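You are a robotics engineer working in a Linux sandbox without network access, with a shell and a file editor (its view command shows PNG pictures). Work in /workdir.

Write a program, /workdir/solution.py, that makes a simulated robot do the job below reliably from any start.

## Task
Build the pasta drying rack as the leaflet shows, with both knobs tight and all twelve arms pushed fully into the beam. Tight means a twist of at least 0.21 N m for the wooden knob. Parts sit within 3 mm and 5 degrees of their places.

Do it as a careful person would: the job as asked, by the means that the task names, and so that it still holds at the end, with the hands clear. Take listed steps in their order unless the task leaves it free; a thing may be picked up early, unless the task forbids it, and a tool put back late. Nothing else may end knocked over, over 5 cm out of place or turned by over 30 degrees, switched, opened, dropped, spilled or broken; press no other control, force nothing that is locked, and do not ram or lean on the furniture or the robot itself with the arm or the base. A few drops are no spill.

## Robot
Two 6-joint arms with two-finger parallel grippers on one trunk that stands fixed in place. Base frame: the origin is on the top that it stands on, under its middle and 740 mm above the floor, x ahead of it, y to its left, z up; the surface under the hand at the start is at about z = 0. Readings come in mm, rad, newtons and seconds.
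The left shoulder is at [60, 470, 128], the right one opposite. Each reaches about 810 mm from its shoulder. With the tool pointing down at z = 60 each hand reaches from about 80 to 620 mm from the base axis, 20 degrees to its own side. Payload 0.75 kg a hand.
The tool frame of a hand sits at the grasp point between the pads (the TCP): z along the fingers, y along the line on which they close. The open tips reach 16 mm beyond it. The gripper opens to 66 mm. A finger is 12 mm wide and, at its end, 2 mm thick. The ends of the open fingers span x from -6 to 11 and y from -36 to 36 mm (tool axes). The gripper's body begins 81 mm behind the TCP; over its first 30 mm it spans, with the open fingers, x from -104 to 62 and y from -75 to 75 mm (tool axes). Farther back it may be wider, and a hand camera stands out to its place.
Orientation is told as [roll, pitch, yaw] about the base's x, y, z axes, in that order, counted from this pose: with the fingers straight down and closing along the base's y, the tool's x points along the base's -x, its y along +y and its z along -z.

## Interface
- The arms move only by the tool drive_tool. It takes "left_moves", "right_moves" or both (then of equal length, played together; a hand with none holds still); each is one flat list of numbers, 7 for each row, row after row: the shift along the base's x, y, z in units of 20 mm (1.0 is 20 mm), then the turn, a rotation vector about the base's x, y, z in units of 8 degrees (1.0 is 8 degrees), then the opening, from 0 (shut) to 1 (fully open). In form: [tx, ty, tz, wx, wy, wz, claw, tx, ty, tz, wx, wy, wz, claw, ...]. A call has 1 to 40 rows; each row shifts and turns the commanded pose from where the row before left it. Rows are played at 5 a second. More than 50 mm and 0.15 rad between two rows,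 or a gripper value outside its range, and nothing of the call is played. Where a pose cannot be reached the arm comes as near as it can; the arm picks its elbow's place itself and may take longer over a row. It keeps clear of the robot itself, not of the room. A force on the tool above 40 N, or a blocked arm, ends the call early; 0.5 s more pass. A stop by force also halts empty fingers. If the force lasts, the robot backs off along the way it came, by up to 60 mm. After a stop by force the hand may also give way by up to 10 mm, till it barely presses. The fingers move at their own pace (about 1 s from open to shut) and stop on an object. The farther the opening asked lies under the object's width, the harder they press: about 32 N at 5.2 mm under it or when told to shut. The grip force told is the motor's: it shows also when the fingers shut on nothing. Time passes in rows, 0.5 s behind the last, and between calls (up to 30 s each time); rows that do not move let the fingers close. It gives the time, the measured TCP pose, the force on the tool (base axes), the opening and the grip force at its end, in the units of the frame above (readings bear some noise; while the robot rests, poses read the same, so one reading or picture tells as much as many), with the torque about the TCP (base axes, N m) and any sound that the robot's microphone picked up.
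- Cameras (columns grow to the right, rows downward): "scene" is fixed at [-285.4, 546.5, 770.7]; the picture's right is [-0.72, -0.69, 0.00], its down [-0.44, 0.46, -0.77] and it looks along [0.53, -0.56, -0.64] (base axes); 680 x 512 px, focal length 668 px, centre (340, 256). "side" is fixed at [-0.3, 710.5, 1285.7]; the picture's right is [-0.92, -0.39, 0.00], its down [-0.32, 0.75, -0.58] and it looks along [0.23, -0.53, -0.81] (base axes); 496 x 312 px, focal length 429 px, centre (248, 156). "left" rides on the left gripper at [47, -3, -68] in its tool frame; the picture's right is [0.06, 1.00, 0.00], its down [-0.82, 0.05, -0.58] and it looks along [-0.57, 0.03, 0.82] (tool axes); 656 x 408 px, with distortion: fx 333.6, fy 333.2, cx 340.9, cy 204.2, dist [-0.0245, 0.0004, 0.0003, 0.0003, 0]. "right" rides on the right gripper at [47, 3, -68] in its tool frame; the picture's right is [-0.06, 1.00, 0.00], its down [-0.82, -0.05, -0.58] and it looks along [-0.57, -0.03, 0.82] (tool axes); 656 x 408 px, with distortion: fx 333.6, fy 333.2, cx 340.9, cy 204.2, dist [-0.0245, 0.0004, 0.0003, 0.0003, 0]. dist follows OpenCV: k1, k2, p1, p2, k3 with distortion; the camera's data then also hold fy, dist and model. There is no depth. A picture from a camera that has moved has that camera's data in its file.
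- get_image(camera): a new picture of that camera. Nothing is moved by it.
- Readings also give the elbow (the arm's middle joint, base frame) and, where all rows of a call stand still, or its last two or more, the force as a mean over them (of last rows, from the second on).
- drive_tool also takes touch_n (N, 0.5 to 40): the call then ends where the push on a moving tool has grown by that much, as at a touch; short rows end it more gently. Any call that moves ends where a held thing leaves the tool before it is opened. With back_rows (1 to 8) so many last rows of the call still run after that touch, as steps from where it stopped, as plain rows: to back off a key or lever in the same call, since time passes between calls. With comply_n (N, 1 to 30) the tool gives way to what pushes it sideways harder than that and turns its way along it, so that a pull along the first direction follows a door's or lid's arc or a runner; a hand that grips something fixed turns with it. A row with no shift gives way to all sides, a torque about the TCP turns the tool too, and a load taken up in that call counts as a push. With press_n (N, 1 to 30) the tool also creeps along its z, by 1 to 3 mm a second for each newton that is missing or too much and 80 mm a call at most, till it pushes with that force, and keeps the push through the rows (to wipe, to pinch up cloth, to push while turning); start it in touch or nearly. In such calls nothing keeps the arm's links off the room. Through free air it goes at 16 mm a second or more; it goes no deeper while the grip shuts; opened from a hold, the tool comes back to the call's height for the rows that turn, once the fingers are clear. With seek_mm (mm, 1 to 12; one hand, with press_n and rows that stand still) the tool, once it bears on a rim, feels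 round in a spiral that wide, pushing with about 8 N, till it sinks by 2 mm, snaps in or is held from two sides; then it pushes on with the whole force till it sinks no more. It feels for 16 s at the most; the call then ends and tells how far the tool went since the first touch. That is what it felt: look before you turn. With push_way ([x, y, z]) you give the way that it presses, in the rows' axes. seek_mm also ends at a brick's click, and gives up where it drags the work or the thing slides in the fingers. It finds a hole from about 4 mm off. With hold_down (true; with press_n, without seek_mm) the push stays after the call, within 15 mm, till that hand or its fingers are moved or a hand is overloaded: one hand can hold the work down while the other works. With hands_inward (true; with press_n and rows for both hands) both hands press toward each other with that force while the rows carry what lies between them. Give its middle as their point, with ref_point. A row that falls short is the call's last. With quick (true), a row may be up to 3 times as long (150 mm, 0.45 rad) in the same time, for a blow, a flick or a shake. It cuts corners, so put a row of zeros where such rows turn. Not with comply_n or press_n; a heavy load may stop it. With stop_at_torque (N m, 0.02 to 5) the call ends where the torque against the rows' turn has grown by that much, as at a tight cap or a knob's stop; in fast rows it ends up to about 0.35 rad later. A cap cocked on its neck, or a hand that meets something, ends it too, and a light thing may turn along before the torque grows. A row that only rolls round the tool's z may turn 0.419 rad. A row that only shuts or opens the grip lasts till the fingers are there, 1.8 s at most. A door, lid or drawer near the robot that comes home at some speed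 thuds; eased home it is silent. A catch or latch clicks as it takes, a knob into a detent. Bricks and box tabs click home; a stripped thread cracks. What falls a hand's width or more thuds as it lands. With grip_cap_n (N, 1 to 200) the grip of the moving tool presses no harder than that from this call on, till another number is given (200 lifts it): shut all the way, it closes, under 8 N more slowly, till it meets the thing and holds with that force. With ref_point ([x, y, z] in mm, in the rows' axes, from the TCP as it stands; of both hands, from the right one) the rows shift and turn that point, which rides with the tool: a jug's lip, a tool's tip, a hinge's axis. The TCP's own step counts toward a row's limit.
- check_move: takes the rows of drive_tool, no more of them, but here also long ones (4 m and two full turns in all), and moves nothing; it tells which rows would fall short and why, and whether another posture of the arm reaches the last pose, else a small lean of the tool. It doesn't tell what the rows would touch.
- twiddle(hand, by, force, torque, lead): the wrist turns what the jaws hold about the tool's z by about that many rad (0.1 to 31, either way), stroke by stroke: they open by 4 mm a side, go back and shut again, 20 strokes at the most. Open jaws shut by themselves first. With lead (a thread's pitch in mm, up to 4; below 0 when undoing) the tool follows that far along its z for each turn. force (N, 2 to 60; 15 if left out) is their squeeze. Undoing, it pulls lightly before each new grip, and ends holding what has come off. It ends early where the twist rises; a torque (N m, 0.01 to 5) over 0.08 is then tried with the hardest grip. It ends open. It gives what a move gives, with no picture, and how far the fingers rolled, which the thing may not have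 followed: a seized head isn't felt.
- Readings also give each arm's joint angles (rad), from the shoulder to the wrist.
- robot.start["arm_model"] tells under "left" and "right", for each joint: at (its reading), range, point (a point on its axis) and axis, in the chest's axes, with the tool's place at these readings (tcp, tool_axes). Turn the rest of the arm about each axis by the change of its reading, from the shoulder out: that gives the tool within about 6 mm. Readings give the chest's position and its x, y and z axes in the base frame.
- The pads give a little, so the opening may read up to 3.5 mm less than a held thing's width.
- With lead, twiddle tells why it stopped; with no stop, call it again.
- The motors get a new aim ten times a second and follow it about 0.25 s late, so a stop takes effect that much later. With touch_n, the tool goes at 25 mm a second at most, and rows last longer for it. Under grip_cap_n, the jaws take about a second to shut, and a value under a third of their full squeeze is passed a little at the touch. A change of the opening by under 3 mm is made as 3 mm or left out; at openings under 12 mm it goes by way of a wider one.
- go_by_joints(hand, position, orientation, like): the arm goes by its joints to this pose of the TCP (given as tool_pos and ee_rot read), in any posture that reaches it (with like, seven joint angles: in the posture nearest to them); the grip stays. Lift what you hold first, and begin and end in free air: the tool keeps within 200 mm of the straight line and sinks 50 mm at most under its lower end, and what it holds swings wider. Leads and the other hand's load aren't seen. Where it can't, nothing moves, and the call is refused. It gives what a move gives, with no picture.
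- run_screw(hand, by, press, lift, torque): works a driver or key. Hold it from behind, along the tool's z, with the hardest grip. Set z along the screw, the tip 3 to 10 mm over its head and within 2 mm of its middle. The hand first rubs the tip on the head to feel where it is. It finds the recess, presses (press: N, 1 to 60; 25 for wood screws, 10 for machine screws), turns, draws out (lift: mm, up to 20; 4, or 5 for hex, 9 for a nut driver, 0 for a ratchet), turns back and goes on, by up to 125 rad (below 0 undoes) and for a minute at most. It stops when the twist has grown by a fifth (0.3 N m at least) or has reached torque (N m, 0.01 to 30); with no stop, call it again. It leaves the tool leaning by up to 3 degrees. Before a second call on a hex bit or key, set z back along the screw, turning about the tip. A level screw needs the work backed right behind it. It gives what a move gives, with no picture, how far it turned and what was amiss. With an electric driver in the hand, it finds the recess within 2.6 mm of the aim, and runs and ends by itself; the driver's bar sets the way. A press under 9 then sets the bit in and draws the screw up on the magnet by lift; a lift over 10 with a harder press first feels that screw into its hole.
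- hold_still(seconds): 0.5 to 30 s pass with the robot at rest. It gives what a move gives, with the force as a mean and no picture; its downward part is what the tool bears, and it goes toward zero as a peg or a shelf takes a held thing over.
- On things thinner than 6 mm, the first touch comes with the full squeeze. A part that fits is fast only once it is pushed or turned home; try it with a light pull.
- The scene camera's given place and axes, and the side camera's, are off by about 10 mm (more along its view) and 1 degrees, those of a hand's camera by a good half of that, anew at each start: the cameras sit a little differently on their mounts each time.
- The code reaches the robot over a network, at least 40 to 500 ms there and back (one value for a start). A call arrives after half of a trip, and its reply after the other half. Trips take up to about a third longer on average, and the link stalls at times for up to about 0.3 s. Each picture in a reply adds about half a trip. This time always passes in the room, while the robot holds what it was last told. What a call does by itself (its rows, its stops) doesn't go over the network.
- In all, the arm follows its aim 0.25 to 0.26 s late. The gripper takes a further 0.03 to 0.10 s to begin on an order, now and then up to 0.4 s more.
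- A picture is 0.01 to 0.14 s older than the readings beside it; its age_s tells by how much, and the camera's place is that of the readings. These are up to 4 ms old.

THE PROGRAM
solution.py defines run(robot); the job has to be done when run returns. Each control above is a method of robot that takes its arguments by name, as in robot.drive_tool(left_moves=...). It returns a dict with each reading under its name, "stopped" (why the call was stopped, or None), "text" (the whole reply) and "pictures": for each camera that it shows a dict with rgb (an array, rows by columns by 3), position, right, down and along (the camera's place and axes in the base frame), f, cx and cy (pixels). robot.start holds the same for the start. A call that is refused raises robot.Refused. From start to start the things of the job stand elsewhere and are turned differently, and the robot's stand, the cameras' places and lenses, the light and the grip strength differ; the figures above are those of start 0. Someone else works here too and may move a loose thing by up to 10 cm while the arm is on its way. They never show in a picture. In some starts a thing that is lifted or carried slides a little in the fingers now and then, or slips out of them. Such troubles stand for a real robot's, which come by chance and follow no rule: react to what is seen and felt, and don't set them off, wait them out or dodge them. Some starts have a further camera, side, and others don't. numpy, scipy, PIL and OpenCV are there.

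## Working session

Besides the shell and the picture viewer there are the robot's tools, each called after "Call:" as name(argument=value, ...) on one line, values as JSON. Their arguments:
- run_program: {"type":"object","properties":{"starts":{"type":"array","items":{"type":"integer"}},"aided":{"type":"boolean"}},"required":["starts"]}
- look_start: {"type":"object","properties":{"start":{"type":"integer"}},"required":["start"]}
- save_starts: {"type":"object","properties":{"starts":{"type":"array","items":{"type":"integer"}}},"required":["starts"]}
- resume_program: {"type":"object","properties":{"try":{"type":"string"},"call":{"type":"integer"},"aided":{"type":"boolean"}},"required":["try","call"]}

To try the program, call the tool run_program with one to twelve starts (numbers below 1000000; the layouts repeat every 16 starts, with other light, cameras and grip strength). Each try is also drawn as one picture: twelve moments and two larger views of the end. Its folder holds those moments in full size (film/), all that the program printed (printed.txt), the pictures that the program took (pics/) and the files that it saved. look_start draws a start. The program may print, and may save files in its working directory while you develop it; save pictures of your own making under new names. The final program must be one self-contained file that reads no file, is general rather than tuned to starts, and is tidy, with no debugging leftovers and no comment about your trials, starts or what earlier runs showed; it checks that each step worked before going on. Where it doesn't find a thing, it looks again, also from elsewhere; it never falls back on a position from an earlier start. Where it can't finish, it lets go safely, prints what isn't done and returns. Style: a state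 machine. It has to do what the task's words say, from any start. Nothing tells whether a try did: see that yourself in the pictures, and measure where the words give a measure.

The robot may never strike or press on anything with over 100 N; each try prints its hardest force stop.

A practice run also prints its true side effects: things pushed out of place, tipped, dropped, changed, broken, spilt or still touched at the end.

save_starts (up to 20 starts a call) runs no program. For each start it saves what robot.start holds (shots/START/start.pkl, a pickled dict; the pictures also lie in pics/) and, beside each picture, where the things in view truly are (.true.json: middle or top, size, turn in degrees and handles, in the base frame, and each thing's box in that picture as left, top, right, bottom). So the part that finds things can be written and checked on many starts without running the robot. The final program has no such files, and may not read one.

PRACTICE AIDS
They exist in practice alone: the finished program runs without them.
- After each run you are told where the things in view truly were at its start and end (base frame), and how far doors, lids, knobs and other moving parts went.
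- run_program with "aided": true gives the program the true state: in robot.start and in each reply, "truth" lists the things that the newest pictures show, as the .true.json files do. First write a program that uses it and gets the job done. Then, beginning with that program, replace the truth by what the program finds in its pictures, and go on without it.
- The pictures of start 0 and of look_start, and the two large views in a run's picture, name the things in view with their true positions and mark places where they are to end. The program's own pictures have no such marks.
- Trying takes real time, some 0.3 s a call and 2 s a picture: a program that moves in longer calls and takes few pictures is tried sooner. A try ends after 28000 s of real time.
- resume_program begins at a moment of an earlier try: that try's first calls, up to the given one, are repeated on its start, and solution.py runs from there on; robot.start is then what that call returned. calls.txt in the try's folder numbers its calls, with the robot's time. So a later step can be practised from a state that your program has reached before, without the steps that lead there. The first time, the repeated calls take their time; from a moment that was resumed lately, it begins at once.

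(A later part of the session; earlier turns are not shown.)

```bash
cd /workdir && cat src/g_room.py; cat dev/g.sh; cat dev/load.py
```

```text
from f_hand import *  # dev
from scipy.sparse.csgraph import dijkstra


# ---------------------------------------------------------------- the room, and ways through it

COUNTS = {'base': 1, 'beam': 1, 'post': 2, 'foot': 2, 'arm': 12, 'knob': 2}
MARGIN = 20.0   # mm to keep from everything on a free move
SURE = 4.0      # outline points that suffice to tell a post's stud from its tenon


class Part(Node):
    """A thing on the table. Once it is in the rack, `seat` tells where. `fit` is how it showed last.

    `sense` sums up how much the pictures speak for its lying this way round."""

    def __init__(self, kind, T, parent):
        super().__init__(T, parent)
        self.kind, self.seat, self.fit, self.sense = kind, None, None, SURE

    @property
    def shape(self):
        return SHAPES[self.kind]

    def balls(self, T):
        balls = self.shape.balls()
        return np.column_stack([apply(T, balls[:, :3]), balls[:, 3]])


class Solids:
    """Rounded boxes and balls to keep clear of."""

    def __init__(self, shapes=()):
        self.items, self.balls = [], np.zeros((0, 4))
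        self.shapes(shapes)

    def arm(self, hand, postures=()):
        centres, radii = hand.balls(np.array([hand.q, *postures]), hand.gap)
        self.balls = np.column_stack([centres.reshape(-1, 3), np.tile(radii, len(centres))])
        return self

    def box(self, low, high, T=np.eye(4), radius=0.0):
        self.items.append((inv(T @ shift(*np.add(low, high) / 2)), np.subtract(high, low) / 2, radius))

    def rod(self, a, b, radius):
        axis = unit(np.subtract(b, a))
        across = unit(np.cross(axis, [0.6, 0.5, 0.62]))
        self.box((0, 0, 0), (norm(np.subtract(b, a)), 0, 0), pose(np.array([axis, across, np.cross(axis, across)]).T, a), radius)

    def shapes(self, placed):
        for shape, T in placed:
            for low, high in shape.boxes:
                self.box(low, high, T)
            for a, b, radius in shape.rods:
                inset = min(radius, norm(b - a) / 2 - 1) * unit(b - a)
                self.rod(*apply(T, [a + inset, b - inset]), 1.1 * radius)
        return self

    def distance(self, centres, radii):
        """The least distance of the balls from the solids, for each set of centres."""
        least = np.full(centres.shape[:-1], 500.0)
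        for back, half, radius in self.items:
            out = np.abs(centres @ back[:3, :3].T + back[:3, 3]) - half
            least = np.minimum(least, np.sqrt((np.maximum(out, 0) ** 2).sum(-1)) + np.minimum(out.max(-1), 0) - radius)
        if len(self.balls):
            others, sizes = self.balls[:, :3], self.balls[:, 3]
            squares = (centres ** 2).sum(-1)[..., None] + (others ** 2).sum(-1) - 2 * centres @ others.T
            least = np.minimum(least, (np.sqrt(np.maximum(squares, 0)) - sizes).min(-1))
        return (least - radii).min(-1)


class Room:
    """Everything that has been found, and what that leaves free for the arms."""

    def __init__(self, start):
        self.belief = Belief()
        self.hands = [Hand(name, self.belief, start) for name in ('left', 'right')]
        self.cameras = {hand.name: hand.camera for hand in self.hands}
        self.cameras['scene'] = self.belief.add(Node(View(start['pictures']['scene']).given), spread((8, 8, 16), 0.9))
        self.parts, self.leaflet, self.trays = [], None, []
        self.hints, self.glimpses = [], []   # kinds and points: to look at yet, and where a part showed in part
        self.shunned, self.last_seen = [], {}   # tool poses at which a grasp has failed; where a lost part was
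        self.back_wall, self.right_wall, self.left_bound = 800.0, -760.0, 345.0

    def other(self, hand):
        return self.hands[hand is self.hands[0]]

    def all(self, kind):
        return [part for part in self.parts if part.kind == kind]

    def missing(self, kind):
        return COUNTS[kind] - len(self.all(kind))

    def forget(self, part):
        """The part is no longer where it was, and is to be looked for round there."""
        self.parts.remove(part)
        self.last_seen[part.kind] = [part.world] * (part.parent is None)
        self.hints += [(part.kind, part.place * [[1, 1, 0]] + off * EY) for off in (90, -90, 0)]
        self.hints.append((part.kind, part.balls(part.world)[[0, -1], :3] * [1, 1, 0]))

    def glimpse(self, kind, ends):
        if sum(norm((ends - before).mean(0)) < 40 for _, before in self.glimpses) < 3:
            self.glimpses.append((kind, ends))
            self.hints.append((kind, ends))

    def find_trays(self):
        """Arms that lie side by side are in a tray, which holds six of them across two combs."""
        rest = self.all('arm')
        while rest:
            T = rest[0].world
            places = apply(inv(T), [arm.place for arm in rest])
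            row = (np.abs(places[:, 0]) < 12) & (np.abs(places[:, 1]) < 220)
            if row.sum() > 1:
                self.trays.append((T, places[row, 1].max() - 220, places[row, 1].min() + 220))
            rest = [arm for arm, taken in zip(rest, row) if not taken]

    @property
    def base(self):
        return self.all('base')[0]

    def fixtures(self):
        """Walls, the robot's own stands, the leaflet and the neighbouring work place."""
        solids = Solids()
        solids.box((self.back_wall, -2000, -100), (2000, 2000, 2000))
        solids.box((-2000, -2000, -100), (2000, self.right_wall, 2000))
        for x, y, z in ((200, self.left_bound, 40), (200, 500, 150), (470, 440, 270)):
            solids.box((x, y, -100), (2000, 2000, z))
        solids.rod((0, 0, 0), (0, 0, 50), 52)
        solids.rod((0, 0, 50), (-180, 0, 585), 32)
        for hand in self.hands:
            x, y, _ = hand.stand.place
            solids.rod((x, y, 0), (x, y, 70), 100)
            solids.box((x - 200, y - 85, -20), (x + 85, y + 85, 0), radius=22)
        if self.leaflet is not None:
            solids.box((0, -212, 0), (6, 212, 302), self.leaflet.world @ pose(ry(30 * DEG)))
            solids.box((0, -212, 0), (190, 212, 4), self.leaflet.world)
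        return solids

    def obstacles(self, skip=(), table=True, fixtures=True):
        solids = self.fixtures() if fixtures else Solids()
        if table:
            solids.box((-2000, -2000, -500), (2000, 2000, 0))
        for T, low, high in self.trays:
            for x0, x1, top in ((-44, -36, 1), (-36, 36, -14), (36, 44, 1)):
                solids.box((x0, low, -19), (x1, high, top), T)
        return solids.shapes((part.shape, part.world) for part in self.parts if part not in skip)

    def route(self, hand, goal):
        """Postures that lead freely to the goal, if any: the shortest way over a random road map, checked as needed."""
        solids = self.obstacles([hand.load]).arm(self.other(hand))
        extra = () if hand.load is None else hand.load.balls(hand.load.T)
        gap, ends = max(hand.gap, hand.opening), np.array([hand.q, goal])
        at_ends = solids.distance(*hand.balls(ends, gap, extra))

        def free(q):
            needed = np.minimum((at_ends - 2 + 0.12 * travel(q[:, None], ends)).min(1), MARGIN)
            return (solids.distance(*hand.balls(q, gap, extra)) >= needed) & (stand_off(q) > min(*stand_off(ends), 12) - 2)

        def passable(a, b):
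            q = np.linspace(a, b, int(travel(a, b) / 14) + 2)
            return free(q[::5]).all() and free(q).all()

        if passable(*ends):
            return [goal]
        rng = np.random.default_rng(0)
        retreats = hand.posture(np.array([shift(z=up) @ T @ shift(z=-back) for T in hand.pose_at(ends)
                                          for up in (0, 40, 90, 160, 240) for back in (0, 50, 110) if up or back]))
        for count, scatter in ((10, 0.25), (100, 0.25), (250, 0.6)):
            drawn = ends[0] + rng.uniform(-0.1, 1.1, (count, 1)) * (ends[1] - ends[0]) + rng.normal(0, scatter, (count, 6))
            drawn[:, 1] -= rng.uniform(0, 0.6, count)
            stops = np.clip(np.concatenate([retreats, [hand.home], (ends + hand.home) / 2, drawn]), LOW, HIGH)
            stops = np.concatenate([ends, stops[free(stops)]])
            lengths, checked = travel(stops[:, None], stops) + 30, set()
            for _ in range(400):
                total, before = dijkstra(lengths, indices=1, return_predecessors=True)
                if not np.isfinite(total[0]):
                    break
                way = [0]
                while way[-1] != 1:
                    way.append(before[way[-1]])
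                for a, b in zip(way, way[1:]):
                    if (a, b) not in checked and not passable(stops[a], stops[b]):
                        lengths[a, b] = lengths[b, a] = np.inf
                        break
                    checked.add((a, b))
                else:
                    return list(stops[way[1:]])
        return []
#!/bin/bash
# g.sh RUN [from] [to] [pattern]
awk -v a=${2:-0} -v b=${3:-99999} '$1+0>=a && $1+0<=b' /workdir/runs/$1/notes.txt | grep -E "${4:-STATE|FOUND \[|ENTER|SHORT|RELEASED|CHECK|bear|stopped|seen|MISSING|TROUBLE}" | cut -c1-${W:-130}
"""from load import *; job = load('017_start14', 326): the current sources with a checkpoint."""
import sys, os, re
sys.path.insert(0, '/workdir/dev')
import build
exec(compile(build.source(True) + open('/workdir/dev/harness.py').read(), 'src', 'exec'), globals())
Dev.out = sys.stdout; Dev.save_pics = False
def load(run, n): return restore(open(f'/workdir/runs/{run}/c{n:04d}.pkl', 'rb').read(), None)
import glob, json
def picture(run, n):
    """The picture of call n, and the last readings before it."""
    log = pickle.load(open(f'/workdir/runs/{run}/log.pkl', 'rb'))
    shots = [(k, kw['camera'], e) for k, c, kw, e in log if c == 'get_image']
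    files = sorted(glob.glob(f'/workdir/runs/{run}/pics/*.png'), key=lambda f: int(os.path.basename(f).split('_')[0]))[-len(shots):]
    for (k, cam, e), f in zip(shots, files):
        if k == n:
            assert cam in f, (f, cam)
            return cam, dict(e['pictures'][cam], rgb=cv2.imread(f)[..., ::-1]), [e for j, c, kw, e in log if j <= n and 'left_tool_pos' in e][-1]
def sight_at(job, run, n):
    cam, pic, reading = picture(run, n)
    for hand in job.room.hands: hand.read(reading)
    return Sight(job.room, cam, pic)
```

```bash
cd /workdir && W=140 dev/g.sh 051_start76 0 60 'ADMIT|FOUND|candidate.*arm' | head -70; W=120 dev/g.sh 051_start76 1090 1180 'STATE|TROUBLE|ADMIT' | head -60; ls runs/051_start76 | grep -v '^[vc]0\|^[vc]1'
```

```text
0   candidate scene base [ 304. -188.   15.] s1.00 p1.00 fill 1.00 warm 1.00 spill 0.00 lighter 0.35 share 1.00 FOUND
0   candidate scene beam [111.  69.  13.] s0.85 p0.82 fill 1.00 warm 0.98 spill 0.00 lighter -0.07 share 0.89 FOUND
0   candidate scene post [332. -39.  15.] s0.99 p0.97 fill 0.86 warm 0.97 spill 0.00 lighter 0.18 share 1.00 FOUND
0   candidate scene post [ 374. -309.   15.] s0.99 p0.98 fill 0.93 warm 0.97 spill 0.00 lighter 0.15 share 1.00 FOUND
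0   candidate scene foot [231.  80.  15.] s1.00 p1.00 fill 1.00 warm 0.95 spill 0.00 lighter -0.35 share 1.00 FOUND
0   candidate scene foot [ 270. -354.   15.] s0.95 p0.91 fill 1.00 warm 1.00 spill 0.00 lighter -0.51 share 0.93 FOUND
6   candidate right knob [ 328. -524.   11.] s0.88 p1.00 fill 1.00 warm 1.00 spill 0.00 lighter 0.08 share 0.60 FOUND
8   candidate right arm [ 552. -697.   19.] s0.89 p1.00 fill 1.00 warm 0.31 spill 0.02 lighter -0.39 share 1.00 
8   candidate right arm [ 448. -694.   19.] s0.75 p0.60 fill 1.00  share 0.97 
8   candidate right arm [ 492. -537.   19.] s1.00 p1.00 fill 1.00 warm 1.00 spill 0.00 lighter 0.47 share 0.47 FOUND
8   candidate right knob [ 265. -582.   11.] s1.00 p1.00 fill 1.00 warm 1.00 spill 0.00 lighter 0.41 share 1.00 FOUND
8   candidate right knob [ 330. -532.   11.] s1.00 p1.00 fill 1.00 warm 1.00 spill 0.00 lighter 0.50 share 1.00 FOUND
10   candidate right arm [ 531. -544.   19.] s1.00 p1.00 fill 1.00 warm 0.99 spill 0.03 lighter 0.23 share 1.00 FOUND
10   candidate right arm [ 410. -525.   19.] s0.95 p1.00 fill 0.91 warm 0.98 spill 0.06 lighter 0.31 share 1.00 FOUND
10   candidate right arm [ 492. -537.   19.] s1.00 p1.00 fill 1.00 warm 1.00 spill 0.02 lighter 0.30 share 1.00 FOUND
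10   candidate right arm [ 452. -533.   19.] s0.98 p1.00 fill 1.00 warm 1.00 spill 0.01 lighter 0.29 share 1.00 FOUND
13   candidate left arm [451. 194.  19.] s0.99 p1.00 fill 1.00 warm 0.98 spill 0.00 lighter 0.24 share 0.51 FOUND
13   candidate left arm [413. 223.  19.] s1.00 p1.00 fill 1.00 warm 0.98 spill 0.02 lighter 0.35 share 0.76 FOUND
13   candidate left arm [323. 216.  19.] s0.70 p0.68 fill 0.80  share 0.92 
13   candidate left arm [368. 229.  19.] s0.95 p0.98 fill 1.00 warm 0.99 spill 0.06 lighter 0.34 share 0.77 FOUND
15   candidate left arm [498. 191.  19.] s0.87 p0.82 fill 0.89 warm 0.98 spill 0.06 lighter 0.31 share 0.85 FOUND
17   candidate left arm [329. 238.  19.] s0.99 p1.00 fill 1.00 warm 0.97 spill 0.00 lighter 0.31 share 1.00 FOUND
17   candidate left arm [371. 231.  19.] s0.99 p1.00 fill 1.00 warm 0.94 spill 0.00 lighter 0.29 share 1.00 FOUND
17   candidate left arm [411. 226.  19.] s0.97 p1.00 fill 1.00 warm 0.95 spill 0.00 lighter 0.20 share 1.00 FOUND
17   candidate left arm [534. 204.  19.] s1.00 p1.00 fill 1.00 warm 0.99 spill 0.00 lighter 0.31 share 1.00 FOUND
17   candidate left arm [452. 216.  19.] s1.00 p1.00 fill 1.00 warm 0.97 spill 0.00 lighter 0.19 share 1.00 FOUND
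17   candidate left arm [492. 212.  19.] s1.00 p1.00 fill 1.00 warm 0.96 spill 0.00 lighter 0.25 share 1.00 FOUND
19   candidate left arm [517. 195.  19.] s0.97 p0.98 fill 1.00 warm 0.98 spill 0.00 lighter 0.25 share 0.77 FOUND
19   candidate left arm [478. 204.  19.] s0.98 p0.91 fill 1.00 warm 0.99 spill 0.00 lighter 0.29 share 0.58 FOUND
21   candidate left beam [112. 100.  13.] s1.00 p1.00 fill 1.00 warm 1.00 spill 0.00 lighter -0.02 share 0.88 FOUND
21   candidate left arm [429. 213.  19.] s0.96 p0.94 fill 1.00 warm 0.93 spill 0.00 lighter 0.65 share 0.58 FOUND
21   candidate left arm [388. 212.  19.] s1.00 p0.98 fill 1.00 warm 0.95 spill 0.00 lighter 0.46 share 0.62 FOUND
21   candidate left arm [348. 227.  19.] s0.99 p0.97 fill 1.00 warm 0.95 spill 0.00 lighter 0.42 share 0.49 FOUND
22 FOUND [1, 1, 2, 2, 11, 2] 755.6730853785659 -680.0
30   candidate left arm [766. 182.  19.] s0.71 p0.55 fill 1.00  share 0.91 
41   candidate right arm [ 570. -554.   19.] s1.00 p1.00 fill 0.91 warm 0.98 spill 0.02 lighter 0.33 share 1.00 FOUND
41   candidate right arm [ 609. -576.   19.] s1.00 p1.00 fill 1.00 warm 0.97 spill 0.00 lighter 0.37 share 0.62 FOUND
56   candidate right foot [ 270. -404.   15.] s0.99 p0.99 fill 1.00 warm 0.99 spill 0.00 lighter -0.34 share 1.00 FOUND
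1100 STATE fasten arm 17
1103 STATE check arm 17
1106 STATE choose arm 17
1106 TROUBLE no hand can take the arm
1106 STATE recover arm 18
1109 STATE choose arm 18
1109 STATE search arm 18
1112 STATE choose arm 18
1112 STATE search arm 18
1114 STATE choose arm 18
1114 STATE search arm 18
1116 STATE choose arm 18
1116 STATE search arm 18
1118 STATE choose arm 18
1118 TROUBLE a part is nowhere to be seen: arm
1118 STATE recover arm 18
1121 STATE choose arm 18
1121 STATE search arm 18
1123 STATE choose arm 18
1123 STATE search arm 18
1125 STATE choose arm 18
1125 STATE search arm 18
1127 STATE choose arm 18
1127 STATE search arm 18
1129 STATE choose arm 18
1129 STATE search arm 18
1132 STATE choose arm 18
1132 STATE search arm 18
1134 STATE choose arm 18
1134 STATE search arm 18
1136 STATE choose arm 18
1136 TROUBLE a part is nowhere to be seen: arm
1136 STATE recover arm 18
1139 STATE choose arm 18
1139 STATE search arm 18
1141 STATE choose arm 18
1141 STATE search arm 18
1143 STATE choose arm 18
1143 STATE search arm 18
1145 STATE choose arm 18
1145 STATE search arm 18
1148 STATE choose arm 18
1148 STATE search arm 18
1151 STATE choose arm 18
1151 STATE search arm 18
1153 STATE choose arm 18
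1153 STATE fetch arm 18
1165 STATE insert arm 18
calls.txt
film
film.png
log.pkl
notes.txt
pics
printed.txt
solution.py
```

```bash
cd /workdir && cat dev/t70.py; cat dev/harness.py
```

```text
"""Replays the surveys and first searches of recorded tries; compares what is found with the layouts' truth."""
from replay import *
from multiprocessing import Pool
NAMES = {'rack base': 'base', 'cross foot': 'foot', 'rack post': 'post', 'rack beam': 'beam', 'drying arm': 'arm'}
def truth(start):
    out = {}
    for f in glob.glob(f'/workdir/shots/{start % 16}/pics/*.true.json'):
        d = json.load(open(f)); d = d if isinstance(d, list) else d['things']
        for t in d:
            k = next((v for n, v in NAMES.items() if n in t['name']), None)
            if k: out[tuple(np.round(t['centre']))] = k
    out = [(k, np.array(p)) for p, k in out.items()]
    right = sorted((p for k, p in out if k == 'arm' and p[1] < -300), key=lambda p: p[0])
    return out + [('arm', right[0] + (right[-1] - right[0]) / (len(right) - 1) * i) for i in range(len(right), 6)]
def one(run):
    cv2.setNumThreads(1)
    rows = []; real = L.note
    def hook(what, *a):
        if os.environ.get('V'): real(what, *a)
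        if what == 'follow':
            v, part, fit, T, steady, wider = a
            sig = np.sqrt(np.trace(v.belief.predict(v.camera, part)[1][:3, :3]))
            if fit.count and (sig > 5 or not steady or min(fit.ends, default=9) < 0.2): rows.append((run, Dev.n, v.name, part.kind + str(part.index.start // 6), sig, fit.count, fit.support, fit.proof, min(fit.ends, default=9), v.filled(part.kind, fit.T, v.likeness(part.kind)), v.share(part.shape, fit.T, part)[1], bool(steady), norm(between(T, fit.T)[:3]), v.belief.surprise(v.camera, part, fit, v.noise(part.kind, T))))
    L.note = hook
    tape = Tape(run); job = Job(tape); room = job.room
    st = states(run); end = next(s[0] for s in st if s[1] not in ('survey', 'choose', 'search')); first = st[1][0]
    scene = Sight(room, 'scene', tape.start['pictures']['scene']); scene.find_leaflet(); scene.discover(BIG); scene.find_walls(); w0 = room.back_wall, room.right_wall
    for hand in room.hands: Sight(room, hand.name, tape.start['pictures'][hand.name]).follow_fingers(hand)
    for n in range(1, end + 1):
        c, kw, e = tape.log[n]
        if c == 'get_image':
            job.face = lambda *a, **k: True; job.state = 'survey' if n <= first else 'search'; job.view(room.hands[kw['camera'] == 'right'], (0, 0, 0), 0)
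        else: job.call(c, **kw)
        if n == first: scene.find_walls()
    tr = truth(int(run.split('start')[1]))
    offs = [(p.kind + str(p.index.start // 6), min((apply(p.world, (8 if p.kind == 'post' else 0) * EX) - q for k, q in tr if k == p.kind), key=norm)) for p in room.parts if p.kind != 'knob']
    P = np.array([p.place[:2] for p in room.parts if p.kind != 'knob']); D = np.array([o[:2] for _, o in offs])
    A = np.array([r for x, y in P for r in ([1, 0, -y], [0, 1, x])]); res = (D.ravel() - A @ np.linalg.lstsq(A, D.ravel(), rcond=None)[0]).reshape(-1, 2)
    lr = np.sqrt(np.trace(room.belief.predict(room.hands[0].stand, room.all('base')[0])[1][:3, :3])) if room.all('base') else -1
    return rows, '%s miss %s worst %.0f %s lr %.0f walls %s %d %d' % (run, {k: room.missing(k) for k in COUNTS if room.missing(k)}, norm(res, axis=1).max(), [(k, round(norm(r))) for (k, _), r in zip(offs, res) if norm(r) > 7], lr, np.round(w0), room.back_wall, room.right_wall)
if __name__ == '__main__':
    runs = [os.path.basename(r) for p in sys.argv[2:] for r in sorted(glob.glob(f'/workdir/runs/{p}*'))]
    allrows = []
    with Pool(2) as pool:
        for rows, line in pool.imap(one, runs): print(line, flush=True); allrows += rows
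    pickle.dump(allrows, open(sys.argv[1], 'wb'))

# ================= dev harness
import pickle, time, sys, io, base64, zlib, traceback, types, os
np.set_printoptions(precision=2, suppress=True, linewidth=200)
class Dev:
    out = None; n = 0; log = []; view = None; im = None; truth = []; save_pics = True
def say(*a):
    if Dev.out is None: Dev.out = open('notes.txt', 'w')
    print(Dev.n, *a, file=Dev.out, flush=True)
def flush_picture():
    if Dev.im is not None and Dev.save_pics:
        cv2.imwrite('v%04d_%s.jpg' % (Dev.at, Dev.view.name), Dev.im[..., ::-1], [cv2.IMWRITE_JPEG_QUALITY, 92])
    Dev.im = None
def paint(v, fit, good=(0, 255, 0)):
    if Dev.view is not v or Dev.im is None:
        flush_picture(); Dev.view = v; Dev.at = Dev.n
        Dev.im = cv2.resize((255 * (v.rgb / 255.) ** .75).astype(np.uint8), None, fx=1.5, fy=1.5, interpolation=cv2.INTER_CUBIC)
    if fit.count:
        for (u, w), h in zip(v.project(apply(fit.T, fit.outline.points)), fit.hit):
            cv2.circle(Dev.im, (int(round((u + .5) * 1.5 - .5)), int(round((w + .5) * 1.5 - .5))), 1, good if h > .3 else (255, 0, 0), -1)
def six(xi): return '[%.1f %.1f %.1f | %.1f %.1f %.1f]' % (*xi[:3], *(np.asarray(xi[3:]) / DEG))
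def note(what, *a):
    if what == 'follow':
        v, part, fit, T, steady, wider = a
        paint(v, fit, (0, 255, 0) if steady else (255, 160, 0))
        say('  follow', v.name, part.kind, part.index.start // 6, 'n%d s%.2f p%.2f e%.2f' % (fit.count, fit.support, fit.proof, min(fit.ends, default=9)), 'ok' if steady else 'NO', 'WIDER' * bool(wider), six(between(T, fit.T)),
            'chi %.0f' % v.belief.surprise(v.camera, part, fit, v.noise(part.kind, T)) if fit.count else '')
    elif what == 'fingers':
        v, hand, fit, T = a; paint(v, fit, (0, 200, 255))
        say('  fingers', hand.name, 'n%d s%.2f' % (fit.count, fit.support), six(between(T, fit.T)))
    elif what == 'candidate':
        v, kind, fit, rest, image = a; v.stats = ''; ok = fit.count and v.convincing(kind, fit, image) and (v.stands_out(kind, fit.T, image) or abs(rest[2, 3] - 45) < 2)
        if ok: paint(v, fit, (255, 255, 255))
        if fit.support > .7: say('  candidate', v.name, kind, rest[:3, 3].round(), 's%.2f p%.2f fill %.2f %s share %.2f' % (fit.support, fit.proof, v.filled(kind, fit.T, image), v.stats, v.share(SHAPES[kind], fit.T)[1]), 'FOUND' * bool(ok))
    elif what == 'settle':
        hand, miss, T = a; say('  settle', hand.name, six(np.r_[T[:3, :3] @ miss[:3], T[:3, :3] @ miss[3:]]))
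    elif what == 'checkpoint': checkpoint(*a)
    else: say(what, *a)
class Pick(pickle.Pickler):
    def persistent_id(s, o):
        if isinstance(o, Rec): return 'robot'
        if isinstance(o, (type, types.FunctionType)) and globals().get(o.__name__) is o and o.__module__ == Dev.__module__: return o.__name__
def checkpoint(job, tag=''):
    b = io.BytesIO(); Pick(b, 1).dump(job)
    open('c%04d.pkl' % Dev.n, 'wb').write(zlib.compress(b.getvalue()))
def restore(blob, robot):
    class Un(pickle.Unpickler):
        def persistent_load(s, k): return robot if k == 'robot' else globals()[k]
    return Un(io.BytesIO(zlib.decompress(blob))).load()
class Rec:
    def __init__(s, robot):
        s.robot = robot; s.start = robot.start; s.Refused = robot.Refused; s.add('start', {}, robot.start)
    def add(s, n, kw, r):
        e = {k: v for k, v in r.items() if k != 'pictures'}
        e['pictures'] = {c: dict(p, rgb=None) for c, p in r.get('pictures', {}).items()}
        Dev.log.append((Dev.n, n, kw, e))
        if r.get('truth'): Dev.truth = r['truth']
    def __getattr__(s, n):
        def f(**kw):
            Dev.n += 1
            r = getattr(s.robot, n)(**kw); s.add(n, kw, r)
            if n == 'get_image': say('picture', kw['camera']); return r
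            hs = [h for h in ('left', 'right') if h + '_moves' in kw or kw.get('hand') == h]
            extra = [l for l in r['text'].split('\n') if not l.startswith(('left_', 'right_', 'clock', 'chest', 'truth')) and 'joints allow' not in l]
            say(n, {k: (len(v) // 7 if 'moves' in k else np.round(v, 2).tolist() if isinstance(v, (list, float)) else v) for k, v in kw.items()}, 't%.1f' % r['clock'],
                *['p%s F%s M%s gap%.1f' % (r[h + '_tool_pos'], r[h + '_ft_force'], r[h + '_torque'], r[h + '_finger_gap']) for h in hs], ' / '.join(extra)[:600])
            return r
        return f
def run(robot):
    Dev.n = RESUME_AT
    robot = Rec(robot); t = time.time()
    try:
        main(robot, restore(base64.b85decode(RESUME), robot) if RESUME else None)
    except Exception:
        say(traceback.format_exc()); print(traceback.format_exc()[-700:])
    finally:
        flush_picture(); pickle.dump(Dev.log, open('log.pkl', 'wb'))
        print('calls', Dev.n, 'real %.0f s, cpu %.0f s' % (time.time() - t, time.process_time()))
```

```bash
cd /workdir && cat src/j_plan.py
```

```text
from i_motion import *  # dev
from itertools import product


# ---------------------------------------------------------------- choosing grasps and places

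WIDTHS = {'foot': 30, 'post': 30, 'beam': 40, 'knob': 28, 'arm': 10}
SYMMETRIES = {'foot': [pose(rz(k * np.pi)) for k in range(2)],
              'post': [pose(rx(k * np.pi / 2)) for k in range(4)],
              'beam': [pose(rz(k * np.pi) @ rx(j * np.pi)) for k in range(2) for j in range(2)],
              'knob': [pose(rz(k * np.pi / 4)) for k in range(8)],
              'arm': [pose(rz(k * np.pi) @ rx(j * np.pi / 12)) for k in range(2) for j in range(24)]}
BACKS = {'foot': (0, 0, 15), 'post': (100, 0, 0), 'beam': (0, 0, 13)}   # where parts are pushed home
FINGERTIPS = np.array([3.5, 0, 16])
WORK_PLACE = pose(rz(6 * DEG), (235, -85, 15))   # with its base here, both hands reach all of the rack
BEAM_Z = 228.0
STANDOFF = 70.0   # mm from which a hand looks at what it is about to take


class Seat:
    """A part's place in the rack: pose T in the axes of its holder, entered along `way` for `depth` mm."""

    def __init__(self, kind, holder, T, way, depth):
        self.kind, self.holder, self.T, self.way, self.depth = kind, holder, T, way, depth
        self.part, self.hand, self.grasp, self.tight, self.done = None, None, None, False, False
        self.troubles, self.mends, self.detours = [], 0, 0

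    @property
    def rest(self):
        """How the part lies once it is let go. An arm droops by the play of its hole."""
        return self.T @ shift(-66) @ pose(ry(3.5 * DEG)) @ shift(66) if self.kind == 'arm' else self.T

    @property
    def face(self):
        """The middle of the face that enters, in the part's axes."""
        return shift(*ENTRIES[self.kind][0])


def seats():
    """The rack's seats in the order of the leaflet."""
    out = [Seat('foot', 'base', pose(rz(np.pi / 2), (x, 0, 0)), -EZ, 15) for x in (SLOT_X, -SLOT_X)]
    out += [Seat('post', 'base', pose(ry(-np.pi / 2), (x, 0, 115)), -EZ, TENON) for x in (POST_X, -POST_X)]
    out += [Seat('beam', 'base', shift(z=BEAM_Z), -EZ, STUD)]
    out += [Seat('knob', 'beam', shift(x, 0, 24), -EZ, STUD - 26) for x in (POST_X, -POST_X)]
    out += [Seat('arm', 'beam', pose(rz(side * np.pi / 2), (x, side * 77, 0)), -side * EY, 18)
            for side in (1, -1) for x in ARM_XS]
    return out


def rack_at(T):
    """The shapes and poses of the rack's large parts, with its base at T."""
    return [(SHAPES['base'], T)] + [(SHAPES[seat.kind], T @ seat.T) for seat in seats() if seat.holder == 'base']


class Plan:
    """Which hand takes which part, with its tool where in the part's axes, and where the part is to go.

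    Very near its stand or far from it, a hand may have to come with a cant, by which it rolls the part."""

    def __init__(self, hand, part, grasp, goal, cost, cant=0):
        self.hand, self.part, self.grasp, self.goal, self.cost = hand, part, grasp, goal, cost
        self.cant = pose(rx(cant * DEG))

    def __lt__(self, other):
        return self.cost < other.cost

    def __bool__(self):
        return bool(np.isfinite(self.cost))


NO_PLAN = Plan(None, None, np.eye(4), None, np.inf)


# The arms are far less exact than the fits are tight. So a part is tilted till one corner or edge of it dips into
# the seat with room to spare, led sideways against the seat's wall, and only then set straight.
# For each kind: the middle of the face that enters, the corner that leads, the ways round that this can be done, and
# the steps: where that corner is (mm, z out of the seat), how the part is tilted (degrees), how it is pushed (N).
ENTRIES = {
    'foot': ((0, 0, 0), (15, 35, 0), (0, 180), [
        ((-4, 5, 17), (-5, 12, 0), (0, 0, 0)),
        ((-4, 5, 6), (-5, 12, 0), (0, 0, 0)),
        ((-4, -1.5, 6), (-5, 12, 0), (0, 0, 0)),
        ((-4, -1.5, -3.5), (0, 12, 0), (0, 0, 0)),
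        ((2, 1.5, -3.5), (0, 12, 0), (0.2, 0, 0)),
        ((2.5, -1, -3.5), (0, 12, 0), (0.2, 0, 0)),
        ((3, -1, -3.5), (-1, 0, 0), (0.2, 0, -0.5)),
        ((1.5, 0, -3.5), (0, 0, 2), (0, 0, -1)),
        ((1, 0, -3.5), (0, 0, -2), (0, 0, -1)),
        ((0.5, 0, -5), (0, 0, 0), (0, 0, -3))]),
    'post': ((-100 - TENON, 0, 0), (10, 10, 0), (0, 90, 180, 270), [
        ((-4, -4, 9), (-12, 12, 0), (0, 0, 0)),
        ((-4, -4, -4), (-12, 12, 0), (0, 0, 0)),
        ((2.5, 2.5, -4.5), (-12, 12, 0), (0.15, 0.15, -0.3)),
        ((3, 3, -4), (0, 0, 0), (0.15, 0.15, -0.3)),
        ((1.5, 1.5, -4), (0, 0, 3), (0, 0, -1)),
        ((1, 1, -4), (0, 0, -3), (0, 0, -1)),
        ((0, 0, -6), (0, 0, 0), (0, 0, -2))]),
    'beam': ((0, 0, -13), (4, 0, 0), (90, 270), [
        ((2.5, 0, 9), (0, 20, 0), (0, 0, 0)),
        ((2.5, 0, -1.5), (0, 20, 0), (0, 0, -1)),
        ((0.5, 2, -1.5), (0, 20, 0), (0, 0, -1)),
        ((-2.5, -2, -2), (0, 20, 0), (-0.2, 0, -1)),
        ((-6, 0, -2), (0, 20, 0), (-0.3, 0, -1)),
        ((-6, 0, -3), (0, 0, 0), (-0.3, 0, -1)),
        ((-5, 0, -3.5), (0, 0, 2), (0, 0, -1)),
        ((-5, 0, -3.5), (0, 0, -2), (0, 0, -1)),
        ((0, 0, -6), (0, 0, 0), (0, 0, -2))]),
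    'knob': ((0, 0, -11), (4, 0, 0), range(0, 360, 45), [
        ((2.5, 0, 9), (0, 15, 0), (0, 0, 0)),
        ((2.5, 0, -1), (0, 15, 0), (0, 0, -1)),
        ((0.5, 1.5, -1), (0, 15, 0), (0, 0, -1)),
        ((-2, -1.5, -1.5), (0, 15, 0), (-0.2, 0, -1)),
        ((-5, 0, -1.5), (0, 15, 0), (-0.2, 0, -1)),
        ((-5, 0, -2), (0, 0, 0), (-0.2, 0, -1)),
        ((0, 0, -4), (0, 0, 0), (0, 0, -2))]),
    'arm': ((-75, 0, 0), (5, 0, 0), (90,), [
        ((-3, 0, 9), (0, 15, 0), (0, 0, 0)),
        ((-3, 0, -3), (0, 15, 0), (0, 0, -1)),
        ((-1, 1.5, -4), (0, 15, 0), (0, 0, -1)),
        ((1, -1.5, -4), (0, 15, 0), (0.2, 0, -1)),
        ((2, 0, -4), (0, 15, 0), (0.2, 0, -1)),
        ((2, 0, -5), (0, 0, 0), (0.2, 0, -1)),
        ((0, 0, -8), (0, 0, 0), (0, 0, -2))])}


class Entry:
    """One way round of leading a held part into its seat."""

    def __init__(self, room, plan, seat, turn):
        self.hand, self.part, self.goal, self.seat, self.depth = plan.hand, plan.part, plan.goal, seat, seat.depth
        self.holder, self.posts = room.all(seat.holder)[0], room.all('post')
        self.eyes, self.untouched = [self.hand], None
        face, corner, _, self.steps = ENTRIES[seat.kind]
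        axes = frame(-seat.way, EY if seat.way[2] else -EZ) @ rz(turn * DEG)
        self.home = pose(axes, apply(seat.T, face)) @ shift(*corner)
        self.corner = inv(plan.goal) @ self.home

    @property
    def mouth(self):
        """Where the leading corner enters the seat. The beam has to meet the studs, however the posts lean."""
        T = self.holder.world
        if self.part.kind == 'beam':
            near, far = sorted((apply(post.T, (100 + STUD, 0, 0)) for post in self.posts), key=lambda tip: tip[0])
            T = T @ pose(rz((far - near)[1] / (2 * POST_X)), (far + near) * [0.5, 0.5, 0])
        return T @ self.home @ shift(z=self.depth)

    @property
    def yielded(self):
        """How far the seat has given way since the part first touched it."""
        return max(-between(self.untouched, self.mouth)[2], 0)

    @property
    def point(self):
        """The leading corner in the tool's axes."""
        return (self.part.T @ self.corner)[:3, 3]

    @property
    def hover(self):
        """The tool's pose before the entry. An arm is held high, or the fingers would hide the beam."""
        return self.tool((-25, 0, 20) if self.part.kind == 'arm' else (0, 0, 30), self.steps[0][1])

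    def tool(self, place, tilt=(0, 0, 0)):
        return self.mouth @ pose(rmat(np.multiply(tilt, DEG)), place) @ inv(self.part.T @ self.corner)

    def push(self, force):
        return self.mouth[:3, :3] @ force

    def offset(self):
        """Where the leading corner is, from the mouth of the seat."""
        return between(self.mouth, self.part.world @ self.corner)

    def sunk(self):
        """How deep the part is in its seat. For the beam, the stud counts that is less far in."""
        offset = self.offset()
        return -offset[2] - (POST_X * abs(offset[3]) if self.part.kind == 'beam' else 0)


def jaws(width):
    """How wide the fingers stand before they close on something of this width."""
    return min(width + 18, 2.2 * width)


def grasp_at(x, z, lean, pad):
    """The tool pose from above that leans along x and has the spot `pad` mm along its fingers at (x, 0, z)."""
    return pose(ry(np.pi - lean * DEG), (x, 0, z)) @ shift(-3, 0, -pad)


def grasps(kind, T, makeshift=False):
    """The ways to take a part that lies at T: tool poses in the part's axes, and what speaks against each.

    Makeshift ones, with the very tips and also off its middle, only serve to lay it elsewhere."""
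    ways = []
    if kind == 'knob':
        sides = [pose(rz(turn * DEG), EZ) for turn in range(0, 360, 30)] + [pose(rx(k * np.pi / 2), 3 * EZ) for k in (-1, 1)]
        tools = np.array([side @ grasp_at(0, 0, lean, 10 + 2 * makeshift) @ shift(3) for side in sides for lean in range(0, 360, 15)])
        return tools, norm((T @ tools)[:, :3, 2] + EZ, axis=1) * 2 + np.where(np.abs(T @ tools)[:, 2, 1] < 0.3, 0, np.inf)
    if kind == 'arm':
        pads = (13,) if makeshift or T[2, 3] < 13 else (9, 12)
        for x, lean, pad in product((20, 8, -4) + (55, 62) * makeshift, (35, 28, 20) + (50, 10, 0, -20) * makeshift, pads):
            cost = abs(lean - 35) / 30 + min(abs(x - 20), 24) / 15 + (pad - 9) / 6
            ways.append((grasp_at(x, max(5 + (lean > 35) / 2 - T[2, 3], 0), lean, pad), cost))
    else:
        pad = 13 if makeshift else {'foot': 12, 'post': 8, 'beam': 9}[kind]
        for face, off, lean in product(range(4), (0,) + (-25, 25, -55, 55) * makeshift, range(-50, 51, 10)):
            height = 0
            if kind == 'foot' and face == 0:   # so high that the fingertips stay out of the slot
                height = 9 if makeshift else 11.3 + min(abs(lean), 35) / 14
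            if kind != 'foot' or face == 0 or abs(off) > 50:   # clear of a foot's notch
                ways.append((pose(rx(face * np.pi / 2)) @ grasp_at(off, height, lean, pad), (lean / 40) ** 2 + abs(off) / 20))
    tools, costs = map(np.array, zip(*ways))
    return np.concatenate([tools, pose(rz(np.pi)) @ tools]), np.tile(costs, 2)


class Planner:
    """Weighs what the hands can reach. An arm that is idle is taken to make way."""

    def __init__(self, room):
        self.room = room

    def rack_is_handy(self):
        trip = between(self.room.base.world, WORK_PLACE)
        return norm(trip * [1, 1, 0, 0, 0, 110]) < 16

    def holder(self, seat):
        """The pose that a seat's holder has, or will have when the seat's turn comes."""
        part = self.room.all(seat.holder)[0]
        if seat.holder == 'beam' and part.seat is None:
            return WORK_PLACE @ shift(z=BEAM_Z)
        return WORK_PLACE if seat.kind == 'beam' and not self.rack_is_handy() else part.world

    def strain(self, hand, tools, aways, solids, gap):
        """The cost of working at each tool pose and of coming from the pose beside it; infinite where that can't be."""
        q, away = hand.posture(tools), hand.posture(aways)
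        free = np.minimum(leeway(q), leeway(away))
        reach = 2 * np.maximum(1.15 - q[:, 2], 0) + np.maximum(10 - stand_off(q), 0) / 4
        cost = np.where((free > 0) & (np.abs(q - away).max(1) < 0.9), 0.04 / (np.abs(free) + 0.05) + reach, np.inf)
        for T in self.room.shunned:
            cost += 2.5 * np.exp(-(((tools - T) * [3.5, 3.5, 3.5, 0.04]) ** 2).sum((1, 2)))
        able = np.isfinite(cost)
        if able.any():
            centres, radii = hand.balls(q[able], gap)
            room = np.minimum(solids.distance(centres, radii), solids.distance(*hand.balls(away[able], gap)) - 4)
            room[(centres[..., 2] - radii).min(1) < 0] = -1
            cost[able] += np.where(room > 0, 6 / (np.abs(room) + 3), np.inf)
        return cost

    def taking(self, hand, part, tools, to_come=()):
        """The cost of taking a part with the tool at each of these poses, once the shapes to come are there too."""
        solids, stack = self.room.obstacles([part], table=False).shapes(to_come), tools.reshape(-1, 4, 4)
        cost = np.full(len(stack), np.inf)
        able = stack[:, 2, 2] < -0.55
        cost[able] = self.strain(hand, stack[able], stack[able] @ shift(z=-STANDOFF), solids, jaws(WIDTHS[part.kind]))
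        return cost.reshape(tools.shape[:-2])

    def canting(self, hand, part, choices, makeshift=False):
        """For each grasp, the least cost of taking the part where it lies, and the cant that this needs."""
        most = {'arm': 45, 'knob': 0}.get(part.kind, 15 * makeshift)
        cants = np.arange(-most, most + 1, 7.5 if part.kind == 'arm' else 15)
        tools = np.array([part.world @ pose(rx(cant * DEG)) @ choices for cant in cants])
        cost = self.taking(hand, part, tools) + 2.5 * (cants[:, None] / max(most, 1)) ** 2
        return cost.min(0), cants[cost.argmin(0)]

    def fitting(self, hand, part, seat, choices):
        """For each grasp, the cost of bringing the part to the seat, and which way round it then sits."""
        holder, turns = self.holder(seat), np.array(SYMMETRIES[part.kind])
        tools = ((holder @ seat.T @ turns)[None] @ choices[:, None]).reshape(-1, 4, 4)
        aways = shift(*(holder[:3, :3] @ seat.way * -(seat.depth + (8 if part.kind == 'knob' else 30)))) @ tools
        down = -tools[:, 2, 2]
        if part.kind == 'post':
            cost = np.where(down > -0.05, 3 * np.abs(down - 0.45) + 0.8 * (tools[:, 2, 0] < 0), np.inf)
        elif part.kind == 'knob':
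            cost = np.where(down > 0.995, (hand.posture(tools)[:, 5] + 3) / 3, np.inf)   # a long first stroke catches the thread
        elif part.kind == 'arm':
            forward = tools[:, :3, 2] @ (holder[:3, :3] @ seat.way)
            cost = np.where((forward > 0) & (down > 0.45), 2 * tools[:, 2, 1] ** 2, np.inf)
        else:
            cost = np.where(down > 0.5, 0.0, np.inf)
        able = np.isfinite(cost)
        if able.any():
            solids = self.room.obstacles([part, self.room.all(seat.holder)[0]], table=False)
            cost[able] += self.strain(hand, tools[able], aways[able], solids, WIDTHS[part.kind] + 8)
        cost = cost.reshape(len(choices), -1)
        return cost.min(1), seat.T @ turns[cost.argmin(1)]

    def direct(self, part, seat):
        """The best plan that takes a part to its seat with one hand, if there is any."""
        choices, own = grasps(part.kind, part.world)
        best = NO_PLAN
        for hand in self.room.hands:
            cost, cants = self.canting(hand, part, choices)
            able = np.nonzero(np.isfinite(cost))[0]
            if len(able):
                more, goals = self.fitting(hand, part, seat, choices[able])
                total = (own + cost)[able] + more
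                k = total.argmin()
                best = min(best, Plan(hand, part, choices[able[k]], goals[k], total[k], cants[able[k]]))
        return best

    def entries(self, plan, seat):
        """The ways round in which the hand can lead its load into the seat, the easiest first."""
        holder = self.room.all(seat.holder)[0]
        solids, ranked = self.room.obstacles([plan.part, holder], table=False), []
        for turn in ENTRIES[seat.kind][2]:
            entry = Entry(self.room, plan, seat, turn)
            tools = np.array([entry.tool(*entry.steps[0][:2]), entry.tool((0, 0, 3))])
            ranked.append((self.strain(plan.hand, tools, np.array([entry.hover] * 2), solids, plan.hand.gap).sum(), turn, entry))
        return [entry for cost, _, entry in sorted(ranked) if np.isfinite(cost)]

    def poking(self, seat):
        """The best plan that pushes a part down in its seat with the fingertips."""
        T = self.holder(seat) @ seat.T
        tools = np.array([pose(rz(heading(self.room.base.world) + k * np.pi / 2) @ ry(np.pi + lean * DEG), apply(T, BACKS[seat.kind]))
                          @ shift(*-FINGERTIPS) for lean in (0, 15, -15, 30, -30) for k in range(4)])
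        solids, plans = self.room.obstacles([seat.part, self.room.all(seat.holder)[0]], table=False), []
        for hand in self.room.hands:
            cost = (self.strain(hand, tools, shift(z=60) @ tools, solids, 14) + 0.03 * np.arange(len(tools))
                    + travel(hand.posture(tools), hand.q) / 400)
            plans.append(Plan(hand, seat.part, inv(T) @ tools[cost.argmin()], seat.T, cost.min()))
        return min(plans)

    def dragging(self, goal):
        """The best plan that slides the rack, held low by a post, to a pose of its base."""
        base, plans = self.room.base, []
        for post in self.room.all('post'):
            choices = np.array([inv(post.T) @ shift(post.T[0, 3], 0, 48) @ pose(frame(rz(turn) @ ry(slope * DEG)[:, 0], -rz(turn)[:, 1]))
                                @ shift(-3, 0, -4) for turn in np.arange(4) * np.pi / 2 for slope in (15, 25, 35)])
            solids = self.room.obstacles([post], table=False)
            for hand in self.room.hands:
                tools = [T @ post.T @ choices for T in (base.world, goal)]
                cost = (self.strain(hand, tools[0], tools[0] @ shift(z=-STANDOFF), solids, 48)
                        + self.strain(hand, tools[1], tools[1] @ shift(z=-STANDOFF), self.room.fixtures(), OPEN)
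                        + travel(*map(hand.posture, tools)) / 200)
                plans.append(Plan(hand, post, choices[cost.argmin()], goal, cost.min()))
        return min(plans)

    def course(self, kind):
        """The poses that the rack's base has from now till parts of this kind are fitted."""
        T = self.room.base.world
        if kind in ('foot', 'post') or self.rack_is_handy():
            return [T]
        return [T @ step(t * between(T, WORK_PLACE)) for t in np.linspace(0, 1, 5)]

    def rests(self, part):
        """How a part may be laid down. One that lies on the wrong side gets a quarter turn, to be taken from another."""
        up = part.world[2, :3]
        if part.kind in ('foot', 'beam') and max(abs(up[0]), up[2]) < 0.7:
            return [pose(ry(side * np.pi / 2), (0, 0, SIZES[part.kind][0] / 2)) for side in (1, -1)]
        if part.kind == 'knob' and up[2] < 0.7:
            return RESTS['knob'][:2]
        return [RESTS[part.kind][part.kind == 'arm']]

    def spots(self, part, rest):
        """Poses at which a part could be laid down, and how cramped or remote each is."""
        solids = self.room.obstacles([part], table=False)
        for where in self.course(part.kind):
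            solids.shapes(rack_at(where))
        for where, low, high in self.room.trays:
            solids.box((-45, low, -19), (45, high, 0), where)
        grid = np.mgrid[60:500:20, -440:300:20, 0:360:30].reshape(3, -1).T
        spots = np.array([pose(rz(turn * DEG), (x, y, 0)) @ rest for x, y, turn in grid])
        balls = part.shape.balls()
        centres = balls[:, :3] @ np.swapaxes(spots[:, :3, :3], 1, 2) + spots[:, None, :3, 3]
        room = np.minimum(solids.distance(centres, balls[:, 3]), centres[..., 0].min(1) - 10)
        cost = 30 / np.maximum(room, 1) + norm(grid[:, :2] - (220, -60), axis=1) / 600
        return spots[room > 14], cost[room > 14]

    def aside(self, part, rest, seat):
        """The best plan that lays a part down out of the rack's way, from where it can be brought to the seat."""
        spots, cramp = self.spots(part, rest)
        if not len(spots):
            return NO_PLAN
        pick = np.argsort(cramp + np.random.default_rng(0).uniform(0, 1, len(spots)))[:400]
        spots, cramp, onward = spots[pick], cramp[pick], np.inf
        choices, own = grasps(part.kind, rest)
        own[(rest @ choices)[:, 2, 2] > -0.55] = np.inf
        for hand in self.room.hands:
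            if part.kind == 'knob' and rest[2, 2] < 0.7:   # it has yet to be stood up
                cost = own + np.where(choices[:, 2, 2] < -0.55, 5, np.inf)
            else:
                cost = own + self.fitting(hand, part, seat, choices)[0]
            able = np.argsort(cost)[:12]
            both = cost[able] + self.taking(hand, part, spots[:, None] @ choices[able], rack_at(self.course(part.kind)[-1]))
            onward = np.minimum(onward, both.min(1))
        choices, own = grasps(part.kind, part.world, makeshift=True)
        best = NO_PLAN
        for hand in self.room.hands:
            cost, cants = self.canting(hand, part, choices, makeshift=True)
            pairs = own + cost + (cramp + onward)[:, None]
            if pairs.min() < best.cost:
                pairs[leeway(hand.posture(spots[:, None] @ choices)) < 0] = np.inf
                where, how = np.unravel_index(np.argsort(pairs, axis=None)[:2500], pairs.shape)
                total = pairs[where, how] + self.taking(hand, part, spots[where] @ choices[how])
                k = total.argmin()
                best = min(best, Plan(hand, part, choices[how[k]], spots[where[k]], total[k], cants[how[k]]))
        return best
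```

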